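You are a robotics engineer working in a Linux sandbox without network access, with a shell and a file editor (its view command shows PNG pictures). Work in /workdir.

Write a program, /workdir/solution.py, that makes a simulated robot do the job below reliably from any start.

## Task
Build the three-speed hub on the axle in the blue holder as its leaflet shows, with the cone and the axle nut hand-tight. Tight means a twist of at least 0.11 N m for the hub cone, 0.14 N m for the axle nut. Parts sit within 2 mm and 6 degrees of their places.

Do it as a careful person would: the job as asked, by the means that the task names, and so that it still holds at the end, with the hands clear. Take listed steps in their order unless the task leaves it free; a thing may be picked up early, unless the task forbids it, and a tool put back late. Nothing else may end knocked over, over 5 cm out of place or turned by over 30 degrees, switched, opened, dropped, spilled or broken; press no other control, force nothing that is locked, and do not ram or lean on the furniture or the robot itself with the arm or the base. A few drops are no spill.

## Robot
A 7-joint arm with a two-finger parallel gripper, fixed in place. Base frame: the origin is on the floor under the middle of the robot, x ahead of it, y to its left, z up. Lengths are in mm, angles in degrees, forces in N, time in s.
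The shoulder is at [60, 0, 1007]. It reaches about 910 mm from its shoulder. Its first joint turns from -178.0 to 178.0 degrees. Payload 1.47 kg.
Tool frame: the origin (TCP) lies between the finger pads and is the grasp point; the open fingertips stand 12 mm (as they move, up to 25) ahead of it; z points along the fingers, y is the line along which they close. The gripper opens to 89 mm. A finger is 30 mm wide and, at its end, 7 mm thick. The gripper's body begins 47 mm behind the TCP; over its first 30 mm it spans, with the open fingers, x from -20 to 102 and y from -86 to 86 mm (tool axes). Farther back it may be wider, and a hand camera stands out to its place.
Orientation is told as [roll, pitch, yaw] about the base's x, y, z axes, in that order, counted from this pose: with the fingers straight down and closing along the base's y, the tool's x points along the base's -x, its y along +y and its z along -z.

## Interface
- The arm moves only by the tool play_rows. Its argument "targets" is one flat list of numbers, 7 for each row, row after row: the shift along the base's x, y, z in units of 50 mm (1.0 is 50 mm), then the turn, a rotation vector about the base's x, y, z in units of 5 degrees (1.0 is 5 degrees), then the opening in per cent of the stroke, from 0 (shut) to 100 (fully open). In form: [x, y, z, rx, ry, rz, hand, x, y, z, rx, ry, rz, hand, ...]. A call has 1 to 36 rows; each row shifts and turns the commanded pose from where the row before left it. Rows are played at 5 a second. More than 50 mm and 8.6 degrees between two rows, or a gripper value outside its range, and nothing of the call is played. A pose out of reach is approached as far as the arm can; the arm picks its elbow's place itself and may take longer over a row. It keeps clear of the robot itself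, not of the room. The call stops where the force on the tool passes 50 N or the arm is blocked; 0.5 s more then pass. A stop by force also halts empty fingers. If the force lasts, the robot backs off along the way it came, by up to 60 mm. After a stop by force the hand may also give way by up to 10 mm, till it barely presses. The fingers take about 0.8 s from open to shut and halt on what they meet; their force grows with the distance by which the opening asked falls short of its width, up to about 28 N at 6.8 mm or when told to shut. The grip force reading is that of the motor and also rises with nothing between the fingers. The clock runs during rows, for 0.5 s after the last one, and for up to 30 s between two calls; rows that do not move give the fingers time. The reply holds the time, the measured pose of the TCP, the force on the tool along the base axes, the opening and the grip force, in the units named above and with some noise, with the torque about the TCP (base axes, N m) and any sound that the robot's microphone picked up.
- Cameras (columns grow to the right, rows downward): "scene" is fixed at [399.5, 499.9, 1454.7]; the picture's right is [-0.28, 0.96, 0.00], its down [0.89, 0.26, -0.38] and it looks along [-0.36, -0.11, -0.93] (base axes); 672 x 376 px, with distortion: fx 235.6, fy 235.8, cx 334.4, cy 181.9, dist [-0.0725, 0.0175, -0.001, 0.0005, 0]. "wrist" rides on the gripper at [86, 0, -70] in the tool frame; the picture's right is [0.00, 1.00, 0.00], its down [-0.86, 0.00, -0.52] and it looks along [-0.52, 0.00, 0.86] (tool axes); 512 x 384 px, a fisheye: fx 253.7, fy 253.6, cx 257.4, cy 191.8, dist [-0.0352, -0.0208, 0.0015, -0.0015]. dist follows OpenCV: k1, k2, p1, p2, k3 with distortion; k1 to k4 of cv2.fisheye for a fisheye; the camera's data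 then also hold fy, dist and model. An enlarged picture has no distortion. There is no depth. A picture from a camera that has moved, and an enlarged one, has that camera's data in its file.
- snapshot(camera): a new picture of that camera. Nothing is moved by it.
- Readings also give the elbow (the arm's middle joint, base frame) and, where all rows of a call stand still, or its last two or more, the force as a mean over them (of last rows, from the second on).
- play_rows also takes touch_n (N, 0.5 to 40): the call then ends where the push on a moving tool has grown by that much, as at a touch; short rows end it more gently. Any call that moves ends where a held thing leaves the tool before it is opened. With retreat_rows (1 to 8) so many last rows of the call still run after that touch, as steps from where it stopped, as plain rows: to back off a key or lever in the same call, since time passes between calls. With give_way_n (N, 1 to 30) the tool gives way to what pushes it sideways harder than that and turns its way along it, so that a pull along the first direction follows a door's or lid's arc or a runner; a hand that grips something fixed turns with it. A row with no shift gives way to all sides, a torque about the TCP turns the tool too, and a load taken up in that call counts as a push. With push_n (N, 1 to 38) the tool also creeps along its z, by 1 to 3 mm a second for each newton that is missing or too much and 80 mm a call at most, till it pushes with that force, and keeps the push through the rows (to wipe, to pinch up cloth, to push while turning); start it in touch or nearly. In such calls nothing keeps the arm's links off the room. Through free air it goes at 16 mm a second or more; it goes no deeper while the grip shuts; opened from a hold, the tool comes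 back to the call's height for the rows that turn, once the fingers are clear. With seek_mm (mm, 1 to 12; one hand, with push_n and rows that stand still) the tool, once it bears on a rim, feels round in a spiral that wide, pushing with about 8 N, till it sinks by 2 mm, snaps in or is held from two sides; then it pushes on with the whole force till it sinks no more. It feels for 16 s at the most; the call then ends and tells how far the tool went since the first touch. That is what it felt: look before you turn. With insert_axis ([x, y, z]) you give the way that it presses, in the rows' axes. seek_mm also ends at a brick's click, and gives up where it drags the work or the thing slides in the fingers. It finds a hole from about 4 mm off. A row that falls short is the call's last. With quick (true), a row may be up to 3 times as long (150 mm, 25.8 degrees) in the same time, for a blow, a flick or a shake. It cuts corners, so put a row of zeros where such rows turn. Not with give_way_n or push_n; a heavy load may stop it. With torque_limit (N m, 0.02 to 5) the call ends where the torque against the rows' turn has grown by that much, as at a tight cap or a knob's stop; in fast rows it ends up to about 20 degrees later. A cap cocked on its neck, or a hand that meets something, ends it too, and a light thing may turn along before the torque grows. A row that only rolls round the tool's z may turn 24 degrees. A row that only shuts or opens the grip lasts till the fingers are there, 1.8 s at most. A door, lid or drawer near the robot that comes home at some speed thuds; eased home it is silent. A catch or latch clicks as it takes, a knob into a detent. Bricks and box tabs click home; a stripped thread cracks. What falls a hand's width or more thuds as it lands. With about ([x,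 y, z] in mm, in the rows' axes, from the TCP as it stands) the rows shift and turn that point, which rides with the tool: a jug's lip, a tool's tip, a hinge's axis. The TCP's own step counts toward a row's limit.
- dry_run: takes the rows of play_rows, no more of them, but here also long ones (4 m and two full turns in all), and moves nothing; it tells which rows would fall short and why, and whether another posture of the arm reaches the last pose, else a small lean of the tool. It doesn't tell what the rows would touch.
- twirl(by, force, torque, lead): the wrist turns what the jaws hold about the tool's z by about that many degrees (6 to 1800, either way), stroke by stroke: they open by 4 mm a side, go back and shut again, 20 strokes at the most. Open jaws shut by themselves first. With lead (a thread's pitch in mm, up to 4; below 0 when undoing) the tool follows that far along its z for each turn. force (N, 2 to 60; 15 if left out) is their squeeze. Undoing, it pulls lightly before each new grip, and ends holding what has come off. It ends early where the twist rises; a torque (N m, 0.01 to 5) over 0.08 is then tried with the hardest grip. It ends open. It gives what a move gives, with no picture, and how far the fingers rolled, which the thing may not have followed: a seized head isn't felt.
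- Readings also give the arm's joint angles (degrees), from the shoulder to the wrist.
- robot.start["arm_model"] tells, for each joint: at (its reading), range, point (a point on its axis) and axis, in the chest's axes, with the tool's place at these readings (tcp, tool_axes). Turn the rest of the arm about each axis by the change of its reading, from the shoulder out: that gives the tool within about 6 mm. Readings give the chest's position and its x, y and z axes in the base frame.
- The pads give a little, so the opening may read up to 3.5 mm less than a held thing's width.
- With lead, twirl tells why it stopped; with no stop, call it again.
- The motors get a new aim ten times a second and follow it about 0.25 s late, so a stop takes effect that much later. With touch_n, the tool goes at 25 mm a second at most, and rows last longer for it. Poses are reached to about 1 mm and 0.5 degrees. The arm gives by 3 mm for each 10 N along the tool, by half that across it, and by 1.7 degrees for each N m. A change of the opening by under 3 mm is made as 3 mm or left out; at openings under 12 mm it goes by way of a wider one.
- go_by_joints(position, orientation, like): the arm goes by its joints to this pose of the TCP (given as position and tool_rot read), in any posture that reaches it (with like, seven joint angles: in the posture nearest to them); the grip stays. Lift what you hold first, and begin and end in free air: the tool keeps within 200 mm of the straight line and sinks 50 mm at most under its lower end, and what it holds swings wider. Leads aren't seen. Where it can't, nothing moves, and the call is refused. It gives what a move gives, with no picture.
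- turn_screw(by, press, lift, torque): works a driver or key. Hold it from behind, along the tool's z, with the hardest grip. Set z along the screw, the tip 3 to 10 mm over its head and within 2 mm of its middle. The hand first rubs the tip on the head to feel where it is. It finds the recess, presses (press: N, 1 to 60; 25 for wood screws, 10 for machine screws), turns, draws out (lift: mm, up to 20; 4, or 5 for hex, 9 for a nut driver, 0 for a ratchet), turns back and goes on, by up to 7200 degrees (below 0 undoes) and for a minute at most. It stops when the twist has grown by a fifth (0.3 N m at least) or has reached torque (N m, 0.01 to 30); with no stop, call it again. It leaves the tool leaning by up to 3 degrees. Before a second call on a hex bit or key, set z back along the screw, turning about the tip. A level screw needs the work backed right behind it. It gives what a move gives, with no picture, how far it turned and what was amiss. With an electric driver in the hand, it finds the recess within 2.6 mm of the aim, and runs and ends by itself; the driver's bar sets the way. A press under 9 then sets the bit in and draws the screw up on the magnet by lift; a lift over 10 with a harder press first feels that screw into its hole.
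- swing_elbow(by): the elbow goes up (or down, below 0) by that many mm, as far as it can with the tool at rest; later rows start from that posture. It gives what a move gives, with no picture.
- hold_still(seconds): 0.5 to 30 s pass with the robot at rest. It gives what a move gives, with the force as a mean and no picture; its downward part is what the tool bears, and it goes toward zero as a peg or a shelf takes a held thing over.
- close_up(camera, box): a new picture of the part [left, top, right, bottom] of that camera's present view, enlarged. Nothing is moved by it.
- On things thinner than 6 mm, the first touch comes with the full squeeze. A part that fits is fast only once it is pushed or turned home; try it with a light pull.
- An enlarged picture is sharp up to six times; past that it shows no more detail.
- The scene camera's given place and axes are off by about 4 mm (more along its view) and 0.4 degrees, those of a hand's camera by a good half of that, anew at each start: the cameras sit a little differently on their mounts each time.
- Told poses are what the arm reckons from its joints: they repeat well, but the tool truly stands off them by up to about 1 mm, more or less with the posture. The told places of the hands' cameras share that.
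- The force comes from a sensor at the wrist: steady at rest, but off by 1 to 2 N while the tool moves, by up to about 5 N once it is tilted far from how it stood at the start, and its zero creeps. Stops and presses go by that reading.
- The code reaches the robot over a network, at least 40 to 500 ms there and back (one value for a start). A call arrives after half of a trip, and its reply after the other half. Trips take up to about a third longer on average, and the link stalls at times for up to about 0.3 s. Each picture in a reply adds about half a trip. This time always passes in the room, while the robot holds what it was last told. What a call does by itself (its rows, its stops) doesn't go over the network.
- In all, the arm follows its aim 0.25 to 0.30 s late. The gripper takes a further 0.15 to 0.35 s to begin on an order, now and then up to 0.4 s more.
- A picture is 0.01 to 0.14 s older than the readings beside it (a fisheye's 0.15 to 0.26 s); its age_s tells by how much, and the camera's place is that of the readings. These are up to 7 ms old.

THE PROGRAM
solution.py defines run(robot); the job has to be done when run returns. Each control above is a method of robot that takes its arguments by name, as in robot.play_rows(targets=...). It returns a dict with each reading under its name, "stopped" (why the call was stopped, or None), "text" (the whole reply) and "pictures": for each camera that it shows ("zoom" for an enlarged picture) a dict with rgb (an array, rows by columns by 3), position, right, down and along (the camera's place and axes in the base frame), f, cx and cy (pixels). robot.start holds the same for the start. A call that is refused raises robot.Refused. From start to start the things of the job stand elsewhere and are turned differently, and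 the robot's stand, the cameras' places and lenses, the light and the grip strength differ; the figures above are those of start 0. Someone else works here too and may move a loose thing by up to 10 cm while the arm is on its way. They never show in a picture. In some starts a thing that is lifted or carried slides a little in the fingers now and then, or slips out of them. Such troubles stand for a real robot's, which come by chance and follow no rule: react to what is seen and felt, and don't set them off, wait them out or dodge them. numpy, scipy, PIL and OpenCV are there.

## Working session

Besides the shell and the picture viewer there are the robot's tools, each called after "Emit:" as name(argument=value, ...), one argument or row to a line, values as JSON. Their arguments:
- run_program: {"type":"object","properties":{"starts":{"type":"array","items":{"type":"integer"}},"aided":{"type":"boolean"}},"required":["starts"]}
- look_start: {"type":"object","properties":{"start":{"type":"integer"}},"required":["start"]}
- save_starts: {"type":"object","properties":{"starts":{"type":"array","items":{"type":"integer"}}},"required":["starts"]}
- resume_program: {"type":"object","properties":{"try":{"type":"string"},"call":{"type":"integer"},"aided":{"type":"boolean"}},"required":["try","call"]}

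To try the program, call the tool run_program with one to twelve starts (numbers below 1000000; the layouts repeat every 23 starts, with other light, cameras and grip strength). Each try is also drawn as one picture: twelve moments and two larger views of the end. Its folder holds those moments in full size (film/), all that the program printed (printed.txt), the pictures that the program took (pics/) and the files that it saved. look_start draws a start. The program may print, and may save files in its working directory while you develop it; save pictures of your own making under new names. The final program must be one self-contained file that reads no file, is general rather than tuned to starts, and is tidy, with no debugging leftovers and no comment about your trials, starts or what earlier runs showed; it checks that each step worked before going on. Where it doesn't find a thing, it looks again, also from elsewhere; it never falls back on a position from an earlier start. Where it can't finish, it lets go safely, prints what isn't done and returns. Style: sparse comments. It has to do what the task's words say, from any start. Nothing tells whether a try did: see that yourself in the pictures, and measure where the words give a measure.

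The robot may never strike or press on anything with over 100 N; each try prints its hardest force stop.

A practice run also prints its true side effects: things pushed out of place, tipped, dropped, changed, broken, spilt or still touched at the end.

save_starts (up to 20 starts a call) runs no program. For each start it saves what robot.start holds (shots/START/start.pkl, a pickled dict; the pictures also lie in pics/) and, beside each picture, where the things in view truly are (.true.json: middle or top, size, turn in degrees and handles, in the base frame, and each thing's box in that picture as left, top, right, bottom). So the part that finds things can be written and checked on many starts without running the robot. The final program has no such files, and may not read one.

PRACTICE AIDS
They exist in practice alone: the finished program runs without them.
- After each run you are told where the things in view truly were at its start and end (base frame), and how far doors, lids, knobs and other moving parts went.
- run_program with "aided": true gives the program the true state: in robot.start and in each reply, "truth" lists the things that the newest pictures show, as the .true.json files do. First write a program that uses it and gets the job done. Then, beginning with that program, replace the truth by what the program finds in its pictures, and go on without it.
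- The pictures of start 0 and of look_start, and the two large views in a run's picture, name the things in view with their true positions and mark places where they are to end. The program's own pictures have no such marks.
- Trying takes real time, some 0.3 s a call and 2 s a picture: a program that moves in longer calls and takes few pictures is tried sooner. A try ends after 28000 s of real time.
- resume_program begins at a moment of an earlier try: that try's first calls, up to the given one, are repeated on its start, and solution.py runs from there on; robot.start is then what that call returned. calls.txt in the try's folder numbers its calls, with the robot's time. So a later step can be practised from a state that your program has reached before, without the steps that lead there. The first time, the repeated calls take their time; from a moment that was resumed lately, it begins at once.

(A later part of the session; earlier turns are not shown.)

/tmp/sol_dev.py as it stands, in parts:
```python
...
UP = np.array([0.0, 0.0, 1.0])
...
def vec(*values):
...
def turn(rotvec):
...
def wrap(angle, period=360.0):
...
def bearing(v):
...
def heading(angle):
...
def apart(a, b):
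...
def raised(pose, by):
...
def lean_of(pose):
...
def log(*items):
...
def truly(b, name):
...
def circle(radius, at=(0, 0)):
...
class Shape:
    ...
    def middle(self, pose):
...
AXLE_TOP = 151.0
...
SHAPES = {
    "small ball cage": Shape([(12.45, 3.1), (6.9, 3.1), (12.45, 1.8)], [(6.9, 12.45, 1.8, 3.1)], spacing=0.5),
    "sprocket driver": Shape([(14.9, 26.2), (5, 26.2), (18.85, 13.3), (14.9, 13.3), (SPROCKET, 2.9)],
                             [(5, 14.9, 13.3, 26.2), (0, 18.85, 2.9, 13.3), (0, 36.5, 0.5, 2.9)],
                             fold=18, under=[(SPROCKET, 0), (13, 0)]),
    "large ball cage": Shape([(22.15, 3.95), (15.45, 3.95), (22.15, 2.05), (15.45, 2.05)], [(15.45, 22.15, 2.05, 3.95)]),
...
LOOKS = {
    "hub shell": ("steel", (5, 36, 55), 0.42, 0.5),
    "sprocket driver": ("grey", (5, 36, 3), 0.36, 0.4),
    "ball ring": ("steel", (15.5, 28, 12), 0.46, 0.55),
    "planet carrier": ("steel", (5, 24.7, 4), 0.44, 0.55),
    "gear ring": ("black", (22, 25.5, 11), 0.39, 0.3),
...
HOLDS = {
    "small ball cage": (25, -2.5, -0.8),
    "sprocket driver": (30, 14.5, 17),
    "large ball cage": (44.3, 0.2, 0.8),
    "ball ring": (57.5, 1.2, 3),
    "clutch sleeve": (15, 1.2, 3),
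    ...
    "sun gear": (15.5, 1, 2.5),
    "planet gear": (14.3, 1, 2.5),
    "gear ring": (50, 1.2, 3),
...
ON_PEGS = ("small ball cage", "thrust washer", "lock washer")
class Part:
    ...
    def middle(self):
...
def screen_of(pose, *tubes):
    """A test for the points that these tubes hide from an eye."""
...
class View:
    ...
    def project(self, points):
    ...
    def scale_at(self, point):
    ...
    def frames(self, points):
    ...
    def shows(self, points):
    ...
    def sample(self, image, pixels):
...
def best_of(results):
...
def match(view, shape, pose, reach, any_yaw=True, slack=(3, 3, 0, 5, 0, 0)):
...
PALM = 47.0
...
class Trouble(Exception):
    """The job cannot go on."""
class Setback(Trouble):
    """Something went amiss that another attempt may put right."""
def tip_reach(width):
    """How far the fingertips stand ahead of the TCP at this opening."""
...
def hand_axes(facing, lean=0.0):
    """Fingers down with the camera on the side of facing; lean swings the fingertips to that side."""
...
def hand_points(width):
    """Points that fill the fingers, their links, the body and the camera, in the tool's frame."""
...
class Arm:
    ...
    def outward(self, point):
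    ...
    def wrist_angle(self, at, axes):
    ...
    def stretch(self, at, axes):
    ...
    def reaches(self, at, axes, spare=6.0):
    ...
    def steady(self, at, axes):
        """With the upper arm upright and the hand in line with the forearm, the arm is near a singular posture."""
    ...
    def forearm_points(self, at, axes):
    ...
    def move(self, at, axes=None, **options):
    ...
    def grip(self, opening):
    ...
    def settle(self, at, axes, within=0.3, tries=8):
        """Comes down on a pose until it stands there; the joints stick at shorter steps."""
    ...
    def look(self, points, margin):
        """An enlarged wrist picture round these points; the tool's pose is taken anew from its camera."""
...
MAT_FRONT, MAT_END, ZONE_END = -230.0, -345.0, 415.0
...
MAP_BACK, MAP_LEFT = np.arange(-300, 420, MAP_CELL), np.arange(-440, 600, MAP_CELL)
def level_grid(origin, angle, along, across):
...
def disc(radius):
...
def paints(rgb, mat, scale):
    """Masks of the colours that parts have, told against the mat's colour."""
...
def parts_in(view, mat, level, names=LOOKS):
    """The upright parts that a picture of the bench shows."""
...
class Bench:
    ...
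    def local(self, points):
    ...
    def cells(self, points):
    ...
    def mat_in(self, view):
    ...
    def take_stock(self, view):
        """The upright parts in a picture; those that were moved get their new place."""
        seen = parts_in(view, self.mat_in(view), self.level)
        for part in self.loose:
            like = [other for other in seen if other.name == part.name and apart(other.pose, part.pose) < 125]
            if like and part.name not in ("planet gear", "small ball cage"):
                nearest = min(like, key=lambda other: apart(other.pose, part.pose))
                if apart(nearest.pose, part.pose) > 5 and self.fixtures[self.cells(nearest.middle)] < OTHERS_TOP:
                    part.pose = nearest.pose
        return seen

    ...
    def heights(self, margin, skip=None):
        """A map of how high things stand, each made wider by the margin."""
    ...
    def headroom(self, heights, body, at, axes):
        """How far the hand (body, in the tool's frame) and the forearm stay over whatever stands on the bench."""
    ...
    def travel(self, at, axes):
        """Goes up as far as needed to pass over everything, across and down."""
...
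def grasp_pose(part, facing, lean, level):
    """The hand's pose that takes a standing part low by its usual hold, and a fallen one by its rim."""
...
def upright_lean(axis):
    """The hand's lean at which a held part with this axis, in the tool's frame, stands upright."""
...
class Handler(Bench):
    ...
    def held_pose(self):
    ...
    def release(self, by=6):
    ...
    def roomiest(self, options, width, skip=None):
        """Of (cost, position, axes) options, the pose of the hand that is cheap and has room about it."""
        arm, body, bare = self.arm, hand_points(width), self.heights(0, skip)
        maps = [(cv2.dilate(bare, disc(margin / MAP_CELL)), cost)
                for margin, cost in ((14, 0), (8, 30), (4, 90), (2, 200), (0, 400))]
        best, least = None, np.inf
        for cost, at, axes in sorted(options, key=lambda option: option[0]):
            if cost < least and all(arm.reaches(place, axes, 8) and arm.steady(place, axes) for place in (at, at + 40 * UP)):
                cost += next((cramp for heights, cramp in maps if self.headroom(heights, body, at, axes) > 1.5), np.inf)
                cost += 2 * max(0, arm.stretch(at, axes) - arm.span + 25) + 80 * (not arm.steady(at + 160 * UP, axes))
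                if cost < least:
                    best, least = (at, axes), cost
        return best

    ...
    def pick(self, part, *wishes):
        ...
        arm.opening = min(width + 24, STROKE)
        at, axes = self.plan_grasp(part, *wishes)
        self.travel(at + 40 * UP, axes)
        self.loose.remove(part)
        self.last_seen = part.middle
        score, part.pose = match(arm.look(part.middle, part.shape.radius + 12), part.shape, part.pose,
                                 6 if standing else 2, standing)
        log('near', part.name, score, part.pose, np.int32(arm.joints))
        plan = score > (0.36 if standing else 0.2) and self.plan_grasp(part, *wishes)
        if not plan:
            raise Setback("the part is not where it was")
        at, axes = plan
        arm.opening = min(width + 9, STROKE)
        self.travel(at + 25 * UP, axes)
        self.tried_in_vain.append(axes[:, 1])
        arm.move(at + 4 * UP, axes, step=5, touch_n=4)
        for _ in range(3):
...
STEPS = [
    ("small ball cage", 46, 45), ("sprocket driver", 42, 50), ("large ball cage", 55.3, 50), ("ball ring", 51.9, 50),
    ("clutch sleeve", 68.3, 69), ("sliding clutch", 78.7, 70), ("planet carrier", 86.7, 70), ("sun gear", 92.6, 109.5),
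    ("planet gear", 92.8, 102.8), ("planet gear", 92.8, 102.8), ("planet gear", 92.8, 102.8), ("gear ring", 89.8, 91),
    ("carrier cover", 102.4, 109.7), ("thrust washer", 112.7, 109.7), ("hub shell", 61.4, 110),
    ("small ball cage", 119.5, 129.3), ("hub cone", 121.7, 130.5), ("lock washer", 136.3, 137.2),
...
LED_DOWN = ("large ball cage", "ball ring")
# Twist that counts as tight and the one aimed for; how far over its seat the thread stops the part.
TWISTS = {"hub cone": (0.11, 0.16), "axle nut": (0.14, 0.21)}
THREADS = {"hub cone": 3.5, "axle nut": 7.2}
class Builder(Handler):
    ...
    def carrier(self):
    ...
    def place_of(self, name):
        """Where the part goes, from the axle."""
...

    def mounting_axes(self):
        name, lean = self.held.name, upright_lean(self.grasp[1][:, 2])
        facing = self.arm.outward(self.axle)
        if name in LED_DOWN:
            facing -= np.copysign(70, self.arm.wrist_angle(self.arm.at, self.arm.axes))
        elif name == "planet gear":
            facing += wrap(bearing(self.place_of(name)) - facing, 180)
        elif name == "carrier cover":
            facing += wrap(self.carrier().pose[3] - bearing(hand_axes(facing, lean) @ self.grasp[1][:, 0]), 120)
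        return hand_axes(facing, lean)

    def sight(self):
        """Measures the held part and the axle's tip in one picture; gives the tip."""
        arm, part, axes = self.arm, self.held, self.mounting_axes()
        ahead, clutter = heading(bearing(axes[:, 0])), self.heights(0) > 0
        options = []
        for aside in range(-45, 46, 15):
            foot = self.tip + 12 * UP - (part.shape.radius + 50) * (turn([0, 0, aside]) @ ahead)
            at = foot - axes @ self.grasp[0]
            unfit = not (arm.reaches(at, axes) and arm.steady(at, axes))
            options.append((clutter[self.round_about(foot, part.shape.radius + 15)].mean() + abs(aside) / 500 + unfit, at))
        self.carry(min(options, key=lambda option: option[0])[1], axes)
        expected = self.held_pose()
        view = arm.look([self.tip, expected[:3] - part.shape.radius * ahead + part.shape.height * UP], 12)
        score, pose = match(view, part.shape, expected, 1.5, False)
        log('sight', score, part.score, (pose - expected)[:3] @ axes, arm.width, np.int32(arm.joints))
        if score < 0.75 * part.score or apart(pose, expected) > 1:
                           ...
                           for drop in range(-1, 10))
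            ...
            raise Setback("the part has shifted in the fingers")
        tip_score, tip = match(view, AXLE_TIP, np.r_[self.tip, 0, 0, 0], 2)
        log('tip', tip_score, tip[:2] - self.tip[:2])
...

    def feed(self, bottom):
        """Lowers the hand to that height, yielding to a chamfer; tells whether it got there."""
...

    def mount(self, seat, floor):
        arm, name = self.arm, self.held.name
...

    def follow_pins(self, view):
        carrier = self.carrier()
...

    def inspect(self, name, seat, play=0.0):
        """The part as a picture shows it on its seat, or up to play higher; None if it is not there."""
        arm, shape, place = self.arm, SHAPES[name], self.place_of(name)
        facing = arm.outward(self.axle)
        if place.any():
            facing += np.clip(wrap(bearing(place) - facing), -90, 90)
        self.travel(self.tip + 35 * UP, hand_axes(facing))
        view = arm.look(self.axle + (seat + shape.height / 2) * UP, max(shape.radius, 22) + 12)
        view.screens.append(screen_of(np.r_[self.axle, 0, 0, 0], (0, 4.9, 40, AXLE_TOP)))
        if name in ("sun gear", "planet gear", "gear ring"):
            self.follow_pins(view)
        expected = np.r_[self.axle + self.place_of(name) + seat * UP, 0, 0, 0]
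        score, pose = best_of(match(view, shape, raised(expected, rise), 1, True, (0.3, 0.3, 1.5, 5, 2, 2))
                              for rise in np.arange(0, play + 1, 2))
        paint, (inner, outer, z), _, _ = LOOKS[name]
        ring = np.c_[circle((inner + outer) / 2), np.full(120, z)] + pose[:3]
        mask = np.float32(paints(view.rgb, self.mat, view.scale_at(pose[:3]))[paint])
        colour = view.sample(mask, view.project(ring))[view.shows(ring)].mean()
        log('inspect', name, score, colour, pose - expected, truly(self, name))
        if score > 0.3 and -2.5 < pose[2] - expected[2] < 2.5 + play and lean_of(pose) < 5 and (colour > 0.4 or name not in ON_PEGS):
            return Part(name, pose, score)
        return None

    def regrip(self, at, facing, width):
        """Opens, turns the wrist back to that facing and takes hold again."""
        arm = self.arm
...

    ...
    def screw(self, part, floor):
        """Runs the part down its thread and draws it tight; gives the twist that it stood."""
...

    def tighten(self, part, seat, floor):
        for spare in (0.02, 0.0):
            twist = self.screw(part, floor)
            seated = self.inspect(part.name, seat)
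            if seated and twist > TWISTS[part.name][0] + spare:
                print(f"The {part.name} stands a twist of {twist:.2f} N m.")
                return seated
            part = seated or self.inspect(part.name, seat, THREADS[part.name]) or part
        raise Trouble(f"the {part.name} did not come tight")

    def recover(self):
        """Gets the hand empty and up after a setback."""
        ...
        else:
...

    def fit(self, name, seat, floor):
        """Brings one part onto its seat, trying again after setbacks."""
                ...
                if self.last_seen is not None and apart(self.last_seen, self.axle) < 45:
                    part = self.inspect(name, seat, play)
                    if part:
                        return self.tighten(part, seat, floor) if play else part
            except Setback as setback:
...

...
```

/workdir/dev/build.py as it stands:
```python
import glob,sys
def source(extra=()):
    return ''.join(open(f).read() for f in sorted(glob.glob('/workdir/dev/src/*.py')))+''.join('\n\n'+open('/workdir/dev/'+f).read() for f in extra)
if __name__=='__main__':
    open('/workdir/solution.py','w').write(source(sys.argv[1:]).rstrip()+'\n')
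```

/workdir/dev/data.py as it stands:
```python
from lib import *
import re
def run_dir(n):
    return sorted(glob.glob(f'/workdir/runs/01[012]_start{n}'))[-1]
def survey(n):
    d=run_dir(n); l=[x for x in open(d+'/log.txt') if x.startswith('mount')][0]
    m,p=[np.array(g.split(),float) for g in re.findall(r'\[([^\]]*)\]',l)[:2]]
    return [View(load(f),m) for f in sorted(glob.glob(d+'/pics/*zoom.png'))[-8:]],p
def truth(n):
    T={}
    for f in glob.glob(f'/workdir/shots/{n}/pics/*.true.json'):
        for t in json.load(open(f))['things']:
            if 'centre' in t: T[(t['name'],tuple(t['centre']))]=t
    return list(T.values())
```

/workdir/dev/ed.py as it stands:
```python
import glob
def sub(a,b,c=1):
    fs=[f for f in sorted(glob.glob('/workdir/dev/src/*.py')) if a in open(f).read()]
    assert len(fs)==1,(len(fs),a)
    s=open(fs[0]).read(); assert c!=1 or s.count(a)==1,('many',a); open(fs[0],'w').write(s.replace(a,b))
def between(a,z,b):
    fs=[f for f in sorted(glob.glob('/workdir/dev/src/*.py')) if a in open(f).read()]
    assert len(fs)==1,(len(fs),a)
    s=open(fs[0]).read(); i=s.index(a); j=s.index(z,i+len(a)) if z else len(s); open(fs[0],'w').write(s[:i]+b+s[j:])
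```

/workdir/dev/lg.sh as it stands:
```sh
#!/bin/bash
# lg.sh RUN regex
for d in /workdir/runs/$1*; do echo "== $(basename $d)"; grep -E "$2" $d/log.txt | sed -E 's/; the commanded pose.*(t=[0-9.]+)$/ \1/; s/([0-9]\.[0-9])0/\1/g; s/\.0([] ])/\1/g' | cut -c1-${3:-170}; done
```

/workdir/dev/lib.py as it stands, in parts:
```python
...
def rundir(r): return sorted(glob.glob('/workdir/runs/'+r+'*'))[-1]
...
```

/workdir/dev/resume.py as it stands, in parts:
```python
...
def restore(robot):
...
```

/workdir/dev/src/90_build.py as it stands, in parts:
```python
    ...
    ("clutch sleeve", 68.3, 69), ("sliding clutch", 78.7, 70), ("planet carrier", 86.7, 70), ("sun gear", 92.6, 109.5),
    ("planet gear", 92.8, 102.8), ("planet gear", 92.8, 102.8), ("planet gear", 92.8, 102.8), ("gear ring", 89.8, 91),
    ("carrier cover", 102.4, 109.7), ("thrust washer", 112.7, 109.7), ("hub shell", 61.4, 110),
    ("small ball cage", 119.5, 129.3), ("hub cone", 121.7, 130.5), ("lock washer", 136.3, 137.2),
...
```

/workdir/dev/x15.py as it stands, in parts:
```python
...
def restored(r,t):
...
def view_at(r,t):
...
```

View /tmp/a.png

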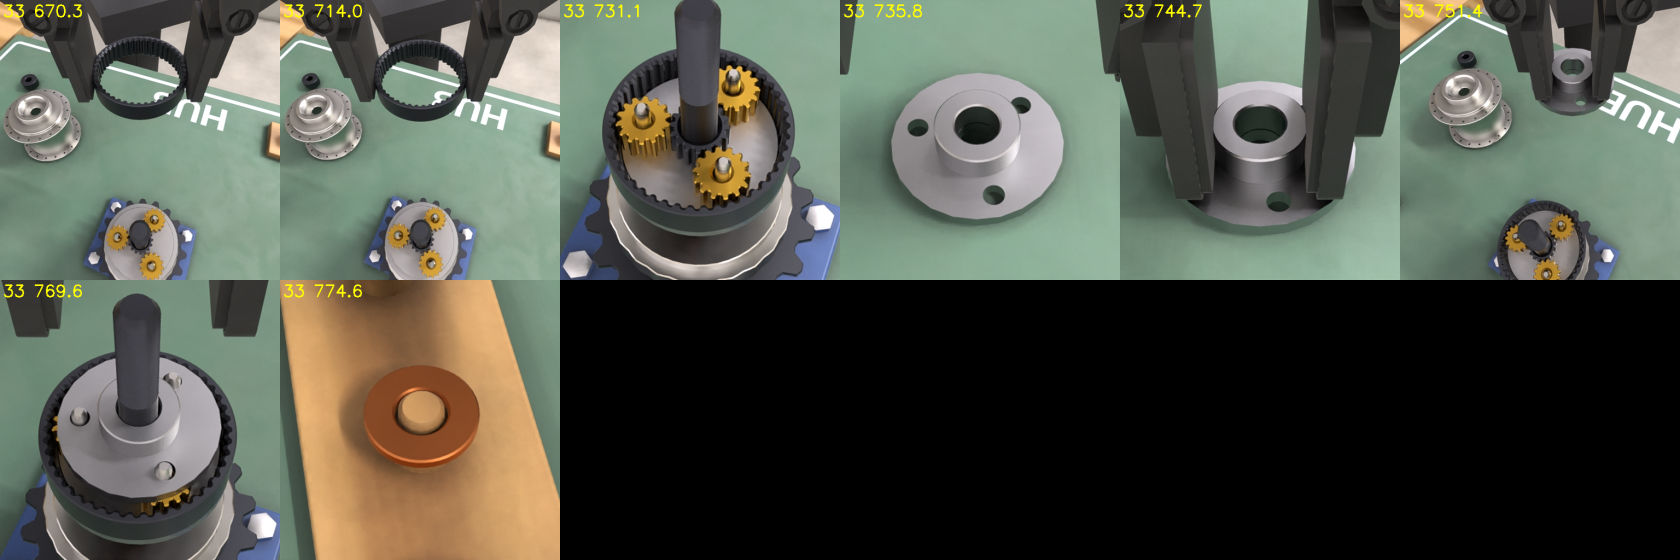

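```bash
cd /workdir/dev; python3 - <<'E'
from ed import *
sub('"planet gear": (14.3, 1, 2.5)','"planet gear": (14.3, 2.8, 3.8)')
s=open('src/90_build.py').read().replace("92.8, 102.8","93.2, 102.6"); open('src/90_build.py','w').write(s)
sub("score > (0.36 if standing else 0.2) and","score > 0.2 and")
between("    def mounting_axes(self):","    def sight(",'''    def mounting_facing(self, name):
        facing = self.arm.outward(self.axle)
        return facing + wrap(bearing(self.place_of(name)) - facing, 180) * (name == "planet gear")

    def mounting_axes(self):
        name, lean = self.held.name, upright_lean(self.grasp[1][:, 2])
        facing = self.mounting_facing(name)
        if name in LED_DOWN:
            facing -= np.copysign(70, self.arm.wrist_angle(self.arm.at, self.arm.axes))
        elif name == "carrier cover":
            facing += wrap(self.carrier().pose[3] - bearing(hand_axes(facing, lean) @ self.grasp[1][:, 0]), 120)
        return hand_axes(facing, lean)

''')
between("        score, pose = match(view, part.shape, expected, 1.5, False)","        tip_score, tip = match",'''        score, pose = match(view, part.shape, expected, 6, False)
        log('sight', score, part.score, (pose - expected)[:3] @ axes, arm.width, np.int32(arm.joints))
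        if score < 0.75 * part.score or apart(pose, expected) > 1:
            slid = best_of(match(view, part.shape, raised(expected, -drop), 7, False, (1, 1, 1, 3, 3, 3))
                           for drop in range(6))
            log('SLID', slid[0], (slid[1] - expected)[:3] @ axes, (slid[1] - expected)[3:], part.name, score, (pose - expected)[:3] @ axes)
            if slid[0] > score + (0.1 if apart(pose, expected) < 1 else -0.03):
                score, pose = slid
        if score < 0.2 or lean_of(pose) > 6 or np.linalg.norm((pose - expected)[:3]) > (7 if part.name in ON_PEGS else 1.3):
            raise Setback("the part has shifted in the fingers")
''')
between("    def mount(self, seat, floor):","    def follow_pins",'''    def lowest_for(self, floor):
        return max(self.level + floor + tip_reach(self.arm.width), self.tip[2] - PALM + 2)

    def mount(self, seat, floor):
        arm, name = self.arm, self.held.name
        for nudge in (0, 0, 0.8, -0.8):
            tip = self.sight()
            axes, place = self.mounting_axes(), self.place_of(name)
            entry = tip + CLEAR_OF_SUN * place + nudge * heading(bearing(axes[:, 0])) - axes @ self.grasp[0]
            bottom = entry[2] - AXLE_TOP + seat + THREADS.get(name, 0)
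            arm.move(entry + 10 * UP, axes)
            arm.settle(entry + 3 * UP, axes)
            self.last_seen = self.tip
            arrived = self.feed(bottom if name in LED_DOWN else max(bottom, self.lowest_for(floor)))
            log('fed', arrived, self.held_pose()[:3] - self.axle, arm.at[:2] - entry[:2], arm.at[2] - bottom, arm.force, 't', arm.reply['time'])
            if arrived:
                self.release()
            arm.move(np.r_[arm.aim[:2], entry[2] + 10], step=20 if arrived else 4)
            if arrived:
                return
        raise Setback("the part does not go on")

    def coax(self, part, seat, floor):
        """Takes hold of a part that hangs over its seat, and works it down."""
        arm, width = self.arm, HOLDS[part.name][0]
        at, axes = grasp_pose(Part(part.name, np.r_[part.middle[:2], part.pose[2], 0, 0, 0]),
                              self.mounting_facing(part.name), 0, self.level)
        bottom = max(at[2] - part.pose[2] + self.level + seat + THREADS.get(part.name, 0), self.lowest_for(floor))
        at[2] = max(at[2], bottom + 3)
        arm.opening = width + 9
        self.travel(np.r_[at[:2], self.tip[2] + 35], axes)
        arm.move(at, step=3, touch_n=4)
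        arm.grip(width - 3)
        for twist in (7, -7, 0):
            arm.move(arm.aim + 0.02 * self.place_of(part.name), turn([0, 0, twist]) @ axes)
        log('coax', arm.width, arm.force, arm.at - at)
        self.feed(bottom)
        self.release()
        arm.move(np.r_[arm.aim[:2], self.tip[2] + 35], step=20)

''')
between("    def inspect(self","    def regrip",'''    def inspect(self, name, seat, play=0.0):
        """The part as a picture shows it on the axle or its pin, if it does, and whether it sits within play of its seat."""
        arm, shape, place = self.arm, SHAPES[name], self.place_of(name)
        facing = arm.outward(self.axle)
        if place.any():
            facing += np.clip(wrap(bearing(place) - facing), -90, 90)
        self.travel(self.tip + 35 * UP, hand_axes(facing))
        view = arm.look(self.axle + (seat + shape.height / 2) * UP, max(shape.radius, 22) + 12)
        view.screens.append(screen_of(np.r_[self.axle, 0, 0, 0], (0, 4.9, 40, AXLE_TOP)))
        if name in ("sun gear", "planet gear", "gear ring"):
            self.follow_pins(view)
        expected = np.r_[self.axle + self.place_of(name) + seat * UP, 0, 0, 0]
        paint, (inner, outer, z), _, _ = LOOKS[name]
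        mask = np.float32(paints(view.rgb, self.mat, view.scale_at(expected[:3]))[paint])
        for rises in (np.arange(0, play + 1, 2), np.arange(play + 2, min(AXLE_TOP - seat, 30), 1.5)):
            score, pose = best_of(match(view, shape, raised(expected, rise), 1, True, (0.3, 0.3, 1.5, 5, 2, 2))
                                  for rise in rises)
            ring = np.c_[circle((inner + outer) / 2), np.full(120, z)] + pose[:3]
            colour = view.sample(mask, view.project(ring)) @ view.shows(ring) / max(view.shows(ring).sum(), 1)
            log('inspect', name, score, colour, pose - expected, truly(self, name))
            if (score > 0.22 and colour > 0.4) or (score > 0.45 and name not in ON_PEGS):
                return Part(name, pose, score), pose[2] - expected[2] < 2 + play and lean_of(pose) < 5
        return None, False

''')
between("    def tighten(self","    def recover",'''    def tighten(self, part, seat, floor):
        for spare in (0.02, 0.0):
            twist = self.screw(part, floor)
            found, seated = self.inspect(part.name, seat)
            if seated and twist > TWISTS[part.name][0] + spare:
                print(f"The {part.name} stands a twist of {twist:.2f} N m.")
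                return found
            part = found or part
        raise Trouble(f"the {part.name} did not come tight")

''')
sub('''                    part = self.inspect(name, seat, play)
                    if part:
                        return''','''                    part, seated = self.inspect(name, seat, play)
                    for _ in range(3):
                        if part and not seated:
                            self.coax(part, seat, floor)
                            part, seated = self.inspect(name, seat, play)
                    if seated:
                        return''')
sub("# Twist that counts as tight","# A planet goes in a little wide of its pin's circle, or it may catch on the sun gear's edge.\nCLEAR_OF_SUN = 1.03\n# Twist that counts as tight")
sub('''        seen = parts_in(view, self.mat_in(view), self.level)
''','''        seen, grid = parts_in(view, self.mat_in(view), self.level), level_grid(self.axle, self.back, MAP_BACK, MAP_LEFT)
        bare = view.sample(np.float32(paints(view.rgb, self.mat_in(view), 1)["mat"]), view.project(grid)) > 0.5
        self.fixtures[cv2.morphologyEx(np.uint8(bare & view.frames(grid) & (MAP_BACK > 90)[:, None] & (MAP_LEFT < ZONE_END)),
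                                       cv2.MORPH_CLOSE, disc(22)) > 0] = 0
''')
sub('''"""The upright parts in a picture; those that were moved get their new place."""''','''"""The upright parts in a picture; those that were moved get their new place, and the map the mat it shows."""''')
sub("all(arm.reaches(place, axes, 8) and arm.steady","all(arm.reaches(place, axes, 0) and arm.steady")
sub("                cost += 2 * max(0, arm.stretch(at, axes) - arm.span + 25) + 80 * (not arm.steady(at + 160 * UP, axes))\n","""                cost += np.interp(arm.span - arm.stretch(at, axes), (0, 8, 25), (600, 34, 0))
                cost += 80 * (not arm.steady(at + 160 * UP, axes))
""")
E
cat > x16.py <<'E'
from x15 import *
import sol_dev as S
S.log=lambda *a: print(*[np.round(x,2) if not isinstance(x,str) and x is not None else x for x in a[:-1]]); S.truly=lambda *a:0
for r,t0,t in (('033_start23',544,585),('033_start31',409,438.9),('033_start34',565,612)):
    b=restored(r,t0); b.travel=lambda *a:0; b.arm.look=lambda *a:view_at(r,t); print(b.inspect('planet gear',93.2)[1])
# absent-part false positives: inspect the next step in the previous step's picture
S.log=lambda *a: L.append('%.2f/%.1f'%a[2:4])
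for r in ('033_start33','033_start35','032_start39'):
    steps={int(l.split()[1]):float(l.split('t=')[-1]) for l in open(rundir(r)+'/log.txt') if l.startswith('STEP')}; out=[]
    for k in range(1,19):
        L=[]; b=restored(r,steps[k]); b.travel=lambda *a:0; b.arm.look=lambda *a:view_at(r,steps[k]+.3); p,s=b.inspect(STEPS[k][0],STEPS[k][1],THREADS.get(STEPS[k][0],0))
        if max(float(x[:4].strip('/')) for x in L)>.17: out.append(f'{STEPS[k][0]} {L} {"FOUND" if p else ""}')
    print(r,*out,sep='; ')
E
python3 x16.py | tr -d "'"; grep -h "^inspect" ../runs/03[23]*/log.txt | python3 -c "
import sys,re,collections,numpy as np
D=collections.defaultdict(list)
for l in sys.stdin:
    n=re.match(r'inspect ([a-z ]+)',l)[1]; v=[float(x) for x in re.findall(r'-?\d+\.\d+',l)]
    if v[0]>.2 and v[4]<2.4: D[n].append((v[0],v[1],v[4],np.hypot(v[6],v[7]),np.hypot(v[2],v[3])))
for n,v in D.items(): v=np.array(v); print(n,v[:,:3].min(0),v[:,2:].max(0).round(1))"
```

```text
inspect planet gear 0.09 0.86 [ 0.24  0.85  0.27 21.84 -0.67 -1.15]
inspect planet gear 0.34 1.0 [-0.53  1.    9.26 22.15  1.89 -2.11]
False
inspect planet gear 0.08 0.89 [-0.01  0.02 -0.02 15.89  0.36  0.18]
inspect planet gear 0.48 1.0 [-0.02 -0.18  8.56 15.83 -2.18  4.81]
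False
inspect planet gear 0.05 0.98 [ 0.1   1.27  0.18 -0.29  0.23 -0.43]
inspect planet gear 0.48 1.0 [-0.02 -0.34  9.44  9.56  5.03  0.67]
False
033_start33; large ball cage [0.19/0.0, 0.29/0.0] ; gear ring [0.27/0.1, 0.20/0.0] ; thrust washer [0.29/0.0, 0.25/0.0] ; small ball cage [0.40/0.0, 0.44/0.0] ; hub cone [0.25/0.5] FOUND; lock washer [0.32/0.0, 0.21/0.0] ; axle nut [0.19/0.7, 0.04/0.4] 
033_start35; large ball cage [0.18/0.0, 0.27/0.0] ; gear ring [0.25/0.2, 0.23/0.1] ; thrust washer [0.30/0.0, 0.25/0.0] ; small ball cage [0.39/0.0, 0.47/0.0] ; hub cone [0.27/0.4] FOUND; lock washer [0.32/0.0, 0.23/0.0] ; axle nut [0.22/0.7, 0.02/0.4] 
032_start39; large ball cage [0.19/0.0, 0.31/0.0] ; gear ring [0.24/0.1, 0.22/0.0] ; thrust washer [0.31/0.0, 0.26/0.0] ; small ball cage [0.41/0.0, 0.52/0.0] ; hub cone [0.26/0.4, 0.10/0.3] ; lock washer [0.34/0.0, 0.25/0.0] ; axle nut [0.19/0.6, 0.03/0.4] 
small ball cage  [ 0.49  0.78 -1.56] [0.7 4.3 1.7]
sprocket driver  [ 0.6   1.   -0.71] [0.4 0.2 0.8]
large ball cage  [ 0.59  0.68 -0.6 ] [0.4 0.4 1. ]
ball ring  [ 0.57  1.   -0.66] [0.1 0.5 1.3]
clutch sleeve  [0.68 0.98 0.09] [0.5 0.3 0.8]
sliding clutch  [ 0.57  0.99 -0.57] [0.3 2.2 1.1]
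planet carrier  [ 0.57  0.92 -0.05] [0.9 0.4 1. ]
sun gear  [ 0.33  0.99 -0.25] [0.2 0.8 0.8]
planet gear  [0.34 0.89 0.31] [1. 2. 1.]
gear ring  [0.47 1.   0.59] [1.6 0.4 1.2]
carrier cover  [0.57 0.94 0.08] [1.1 0.4 1. ]
thrust washer  [ 0.69  0.99 -0.01] [0.4 0.8 0.5]
hub shell  [ 0.54  0.97 -0.18] [0.7 0.2 0.8]
hub cone  [ 0.47  1.   -0.26] [0.6 2.4 0.6]
lock washer  [0.61 0.78 0.02] [0.6 2.  1.3]
axle nut  [0.35 1.   0.07] [0.7 1.5 0.7]
```

```bash
cd /workdir/dev; python3 - <<'E'
from ed import *
sub("            if (score > 0.22 and colour > 0.4) or (score > 0.45 and name not in ON_PEGS):","            if (score > FAINT_EDGES.get(name, 0.36) and colour > 0.4) or (score > 0.48 and name not in ON_PEGS):")
sub("< 2 + play and lean_of(pose) < 5","< 2 + play and lean_of(pose) < 6")
sub("# Twist that counts as tight",'FAINT_EDGES = {"sun gear": 0.22, "planet gear": 0.22, "axle nut": 0.28}\n# Twist that counts as tight')
sub('("gear ring", 89.8, 91)','("gear ring", 90.5, 91)')
sub('("carrier cover", 102.4,','("carrier cover", 102.9,')
E
cat > t_coax.py <<'E'
def run(robot):
    b = restore(robot); arm = b.arm
    arm.aim, arm.aim_axes, arm.opening = arm.at.copy(), arm.axes.copy(), arm.width
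    step = STEPS[len(b.stack)]
    part, seated = b.inspect(*step[:2])
    b.coax(part, *step[1:])
    print(b.inspect(*step[:2])[1])
E
python3 resume.py 033_start31 409 t_coax.py; grep -E " 43[4-9]\." ../runs/033_start31/calls.txt; grep -h -m1 "^inspect" ../runs/03[23]*/log.txt | cut -c25-60
```

```text
033_start31 ['212', '409.3', 's', 'play_rows'] 409.3
227 434.8 s play_rows
228 436.3 s play_rows
229 437.5 s play_rows
230 438.9 s play_rows
231 438.9 s close_up
0.77 0.78 [-0.48 -0.21 0.30 0.00 -0.
0.79 0.81 [-0.07 -0.32 -0.03 0.00 -0
0.79 0.82 [0.28 0.02 -0.05 0.00 0.01
0.78 0.79 [-0.50 0.52 0.23 0.00 -0.4
0.79 0.79 [0.08 -0.38 0.38 0.00 -0.5
0.79 0.78 [0.27 0.34 0.02 0.00 0.32 
0.79 0.81 [-0.01 -0.24 0.15 0.00 0.3
0.79 0.80 [0.04 -0.33 0.52 0.00 0.55
0.79 0.83 [0.13 -0.15 0.69 0.00 -0.2
0.79 0.80 [0.24 0.48 0.37 0.00 -0.24
0.78 0.82 [0.13 0.49 0.49 0.00 0.87 
```

Emit:
resume_program(
  try="033_start31",
  call=230,
)

```text
start 31: the program ran to its end; ended at 457 s after 14 calls; force stops 0; side effects: none; picture: runs/034_start31/film.png
truly, at the start (base frame, mm): small ball cage middle [567.0, 42.0, 761.0], turned -134.0 degrees; sprocket driver middle [673.0, -35.0, 753.0], turned 176.0 degrees; large ball cage middle [361.0, -144.0, 743.0], turned -117.0 degrees; ball ring middle [627.0, -279.0, 747.0], turned 137.0 degrees; sliding clutch middle [704.0, 69.0, 744.0], turned 140.0 degrees; planet carrier middle [774.0, -103.0, 751.0], turned 136.0 degrees; gear ring middle [264.0, -373.0, 746.0], turned -104.0 degrees; carrier cover middle [445.0, -182.0, 745.0], turned -179.0 degrees; hub shell middle [403.0, -426.0, 774.0], turned 13.0 degrees; small ball cage middle [535.0, 9.0, 761.0], turned -134.0 degrees; hub cone middle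 [438.0, -550.0, 747.0], turned 32.0 degrees
truly, at the end (base frame, mm): sprocket driver middle [512.0, -251.0, 795.0], turned 151.0 degrees; ball ring middle [512.0, -251.0, 799.0], turned 154.0 degrees; planet carrier middle [512.0, -251.0, 838.0], turned 114.0 degrees; sun gear middle [512.0, -251.0, 838.0], turned 34.0 degrees; planet gear middle [526.0, -245.0, 838.0], turned -59.0 degrees; planet gear middle [395.0, -227.0, 744.0], turned -142.0 degrees; planet gear middle [309.0, -323.0, 744.0], turned 35.0 degrees; gear ring middle [264.0, -373.0, 746.0], turned -104.0 degrees; carrier cover middle [445.0, -182.0, 745.0], turned -179.0 degrees; thrust washer middle [503.0, -24.0, 760.0], turned -134.0 degrees; hub shell middle [403.0, -426.0, 774.0], turned 13.0 degrees; small ball cage middle [535.0, 9.0, 761.0], turned -134.0 degrees; lock washer middle [471.0, -57.0, 760.0], turned -134.0 degrees; hub cone middle [438.0, -550.0, 747.0], turned 32.0 degrees; axle nut middle [415.0, -278.0, 744.0], turned 162.0 degrees; hub leaflet middle [701.0, -429.0, 873.0], turned -136.0 degrees
True
```

```bash
cd /workdir/dev; ./lg.sh 034 . 120; python3 resume.py 033_start32 356.6
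```

```text
== 034_start31
inspect planet gear 0.09 0.78 [-0.11 0.23 -0.69 15.67 0.78 -1.85] []
inspect planet gear 0.47 1 [0.26 0.2 9.55 15.91 -1.9 4.41] []
coax 13.6 [-0.7 -0.2 -0.1] [0.45 0.49 0]
inspect planet gear 0.35 1 [0.02 -0.17 0.26 17.53 -0.29 0.28] []
033_start32 ['154', '356.6', 's', 'play_rows'] 356.6
```

```bash
cd /workdir/dev; cat > t_one.py <<'E'
def run(robot):
    b = restore(robot)
    try:
        b.recover()
        b.fit(*STEPS[len(b.stack)]); print('done')
    except Trouble as t: print('Stopped', t)
E
python3 resume.py 033_start32 356.6 t_one.py
```

```text
033_start32 ['154', '356.6', 's', 'play_rows'] 356.6
```

Emit:
resume_program(
  try="033_start32",
  call=154,
)

```text
start 32: the program ran to its end; ended at 372 s after 9 calls; force stops 0; side effects: none; picture: runs/035_start32/film.png
truly, at the start (base frame, mm): small ball cage middle [579.0, 46.0, 761.0], turned -135.0 degrees; sprocket driver middle [759.0, -42.0, 753.0], turned -153.0 degrees; large ball cage middle [580.0, -104.0, 743.0], turned -173.0 degrees; ball ring middle [700.0, 138.0, 747.0], turned -5.0 degrees; clutch sleeve middle [492.0, -165.0, 745.0], turned -105.0 degrees; sliding clutch middle [582.0, -306.0, 744.0], turned -120.0 degrees; planet carrier middle [844.0, -107.0, 751.0], turned 169.0 degrees; sun gear middle [741.0, 51.0, 744.0], turned 146.0 degrees; planet gear middle [441.0, -173.0, 744.0], turned 164.0 degrees; planet gear middle [526.0, -137.0, 744.0], turned 113.0 degrees; planet gear middle [420.0, -201.0, 744.0], turned 75.0 degrees; gear ring middle [341.0, -230.0, 746.0], turned 65.0 degrees; carrier cover middle [666.0, -240.0, 745.0], turned 81.0 degrees; thrust washer middle [514.0, -20.0, 760.0], turned -135.0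 degrees; hub shell middle [368.0, -377.0, 774.0], turned -162.0 degrees; small ball cage middle [547.0, 13.0, 761.0], turned -135.0 degrees
truly, at the end (base frame, mm): sprocket driver middle [548.0, -216.0, 795.0], turned -177.0 degrees; ball ring middle [548.0, -217.0, 799.0], turned -51.0 degrees; sliding clutch middle [548.0, -216.0, 823.0], turned -24.0 degrees; planet carrier middle [932.0, -153.0, 751.0], turned 169.0 degrees; sun gear middle [741.0, 51.0, 744.0], turned 146.0 degrees; planet gear middle [441.0, -173.0, 744.0], turned 164.0 degrees; planet gear middle [526.0, -137.0, 744.0], turned 113.0 degrees; planet gear middle [420.0, -201.0, 744.0], turned 75.0 degrees; gear ring middle [341.0, -230.0, 746.0], turned 65.0 degrees; carrier cover middle [666.0, -240.0, 745.0], turned 81.0 degrees; thrust washer middle [514.0, -20.0, 760.0], turned -135.0 degrees; hub shell middle [368.0, -377.0, 774.0], turned -162.0 degrees; small ball cage middle [547.0, 13.0, 761.0], turned -135.0 degrees; lock washer middle [482.0, -52.0, 760.0], turned -135.0 degrees; hub cone middle [364.0, -120.0, 747.0], turned 144.0 degrees; axle nut middle [510.0, -304.0, 744.0], turned 139.0 degrees
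Stopped the hand cannot get at the planet carrier
```

```bash
cd /workdir/dev; ./lg.sh 035 . 170 | head -30
```

```text
== 035_start32
examine [932.16 -153.39 751.27] [932.1 -153.4 740.4 79.46 0 0]
```

```bash
cd /workdir/dev; cat > x17.py <<'E'
from x15 import *
b=restored('033_start32',356); p=Part('planet carrier',vec(932.1,-153.4,740.4,79.3,0,0))
f0=b.fixtures.copy(); b.take_stock(view_at('033_start32',365))
for lean in (54,60):
    at,ax=grasp_pose(p,b.arm.outward(p.pose),lean,b.level); print(lean,b.arm.stretch(at,ax)-b.arm.span,b.headroom(b.heights(0),hand_points(58),at,ax))
    pts=np.vstack([hand_points(58)@ax.T+at,b.arm.forearm_points(at,ax)]); h=pts[:,2]-b.level-b.heights(0)[b.cells(pts)]; print(h.argmin(),len(hand_points(58)),b.local(pts[h.argmin()]))
im=np.uint8(np.hstack([np.clip(f*3,0,255)[::-1,::-1] for f in (f0,b.fixtures)])); cv2.imwrite('/tmp/a.png',im)
E
python3 x17.py
```

```text
54 1.9277338132019395 -104.12631178849404
597 3818 [222.01 220.8   42.87]
60 -0.5025008415973389 -104.00440209913631
604 3818 [221.76 220.62  43.  ]
```

View /tmp/a.png

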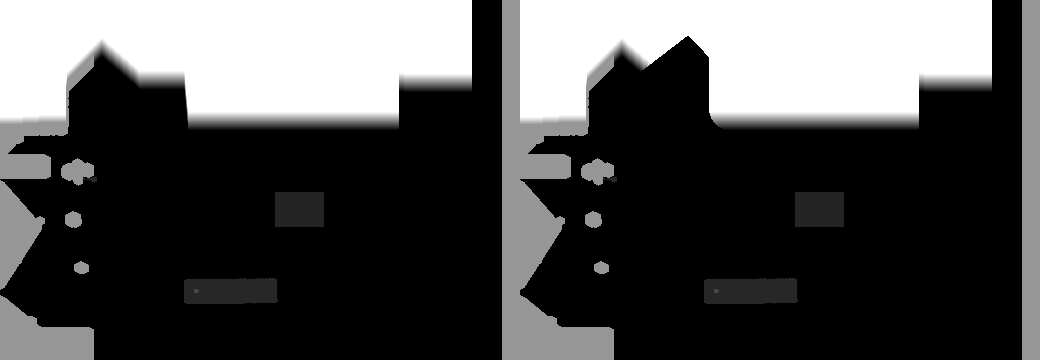

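```bash
cd /workdir/dev; python3 mock2.py 2; python3 build.py
```

```text
2 19 ok 726 gear:24 gear:12 shell:24 cone:18 {'far gear ring': '1/-0'}
```

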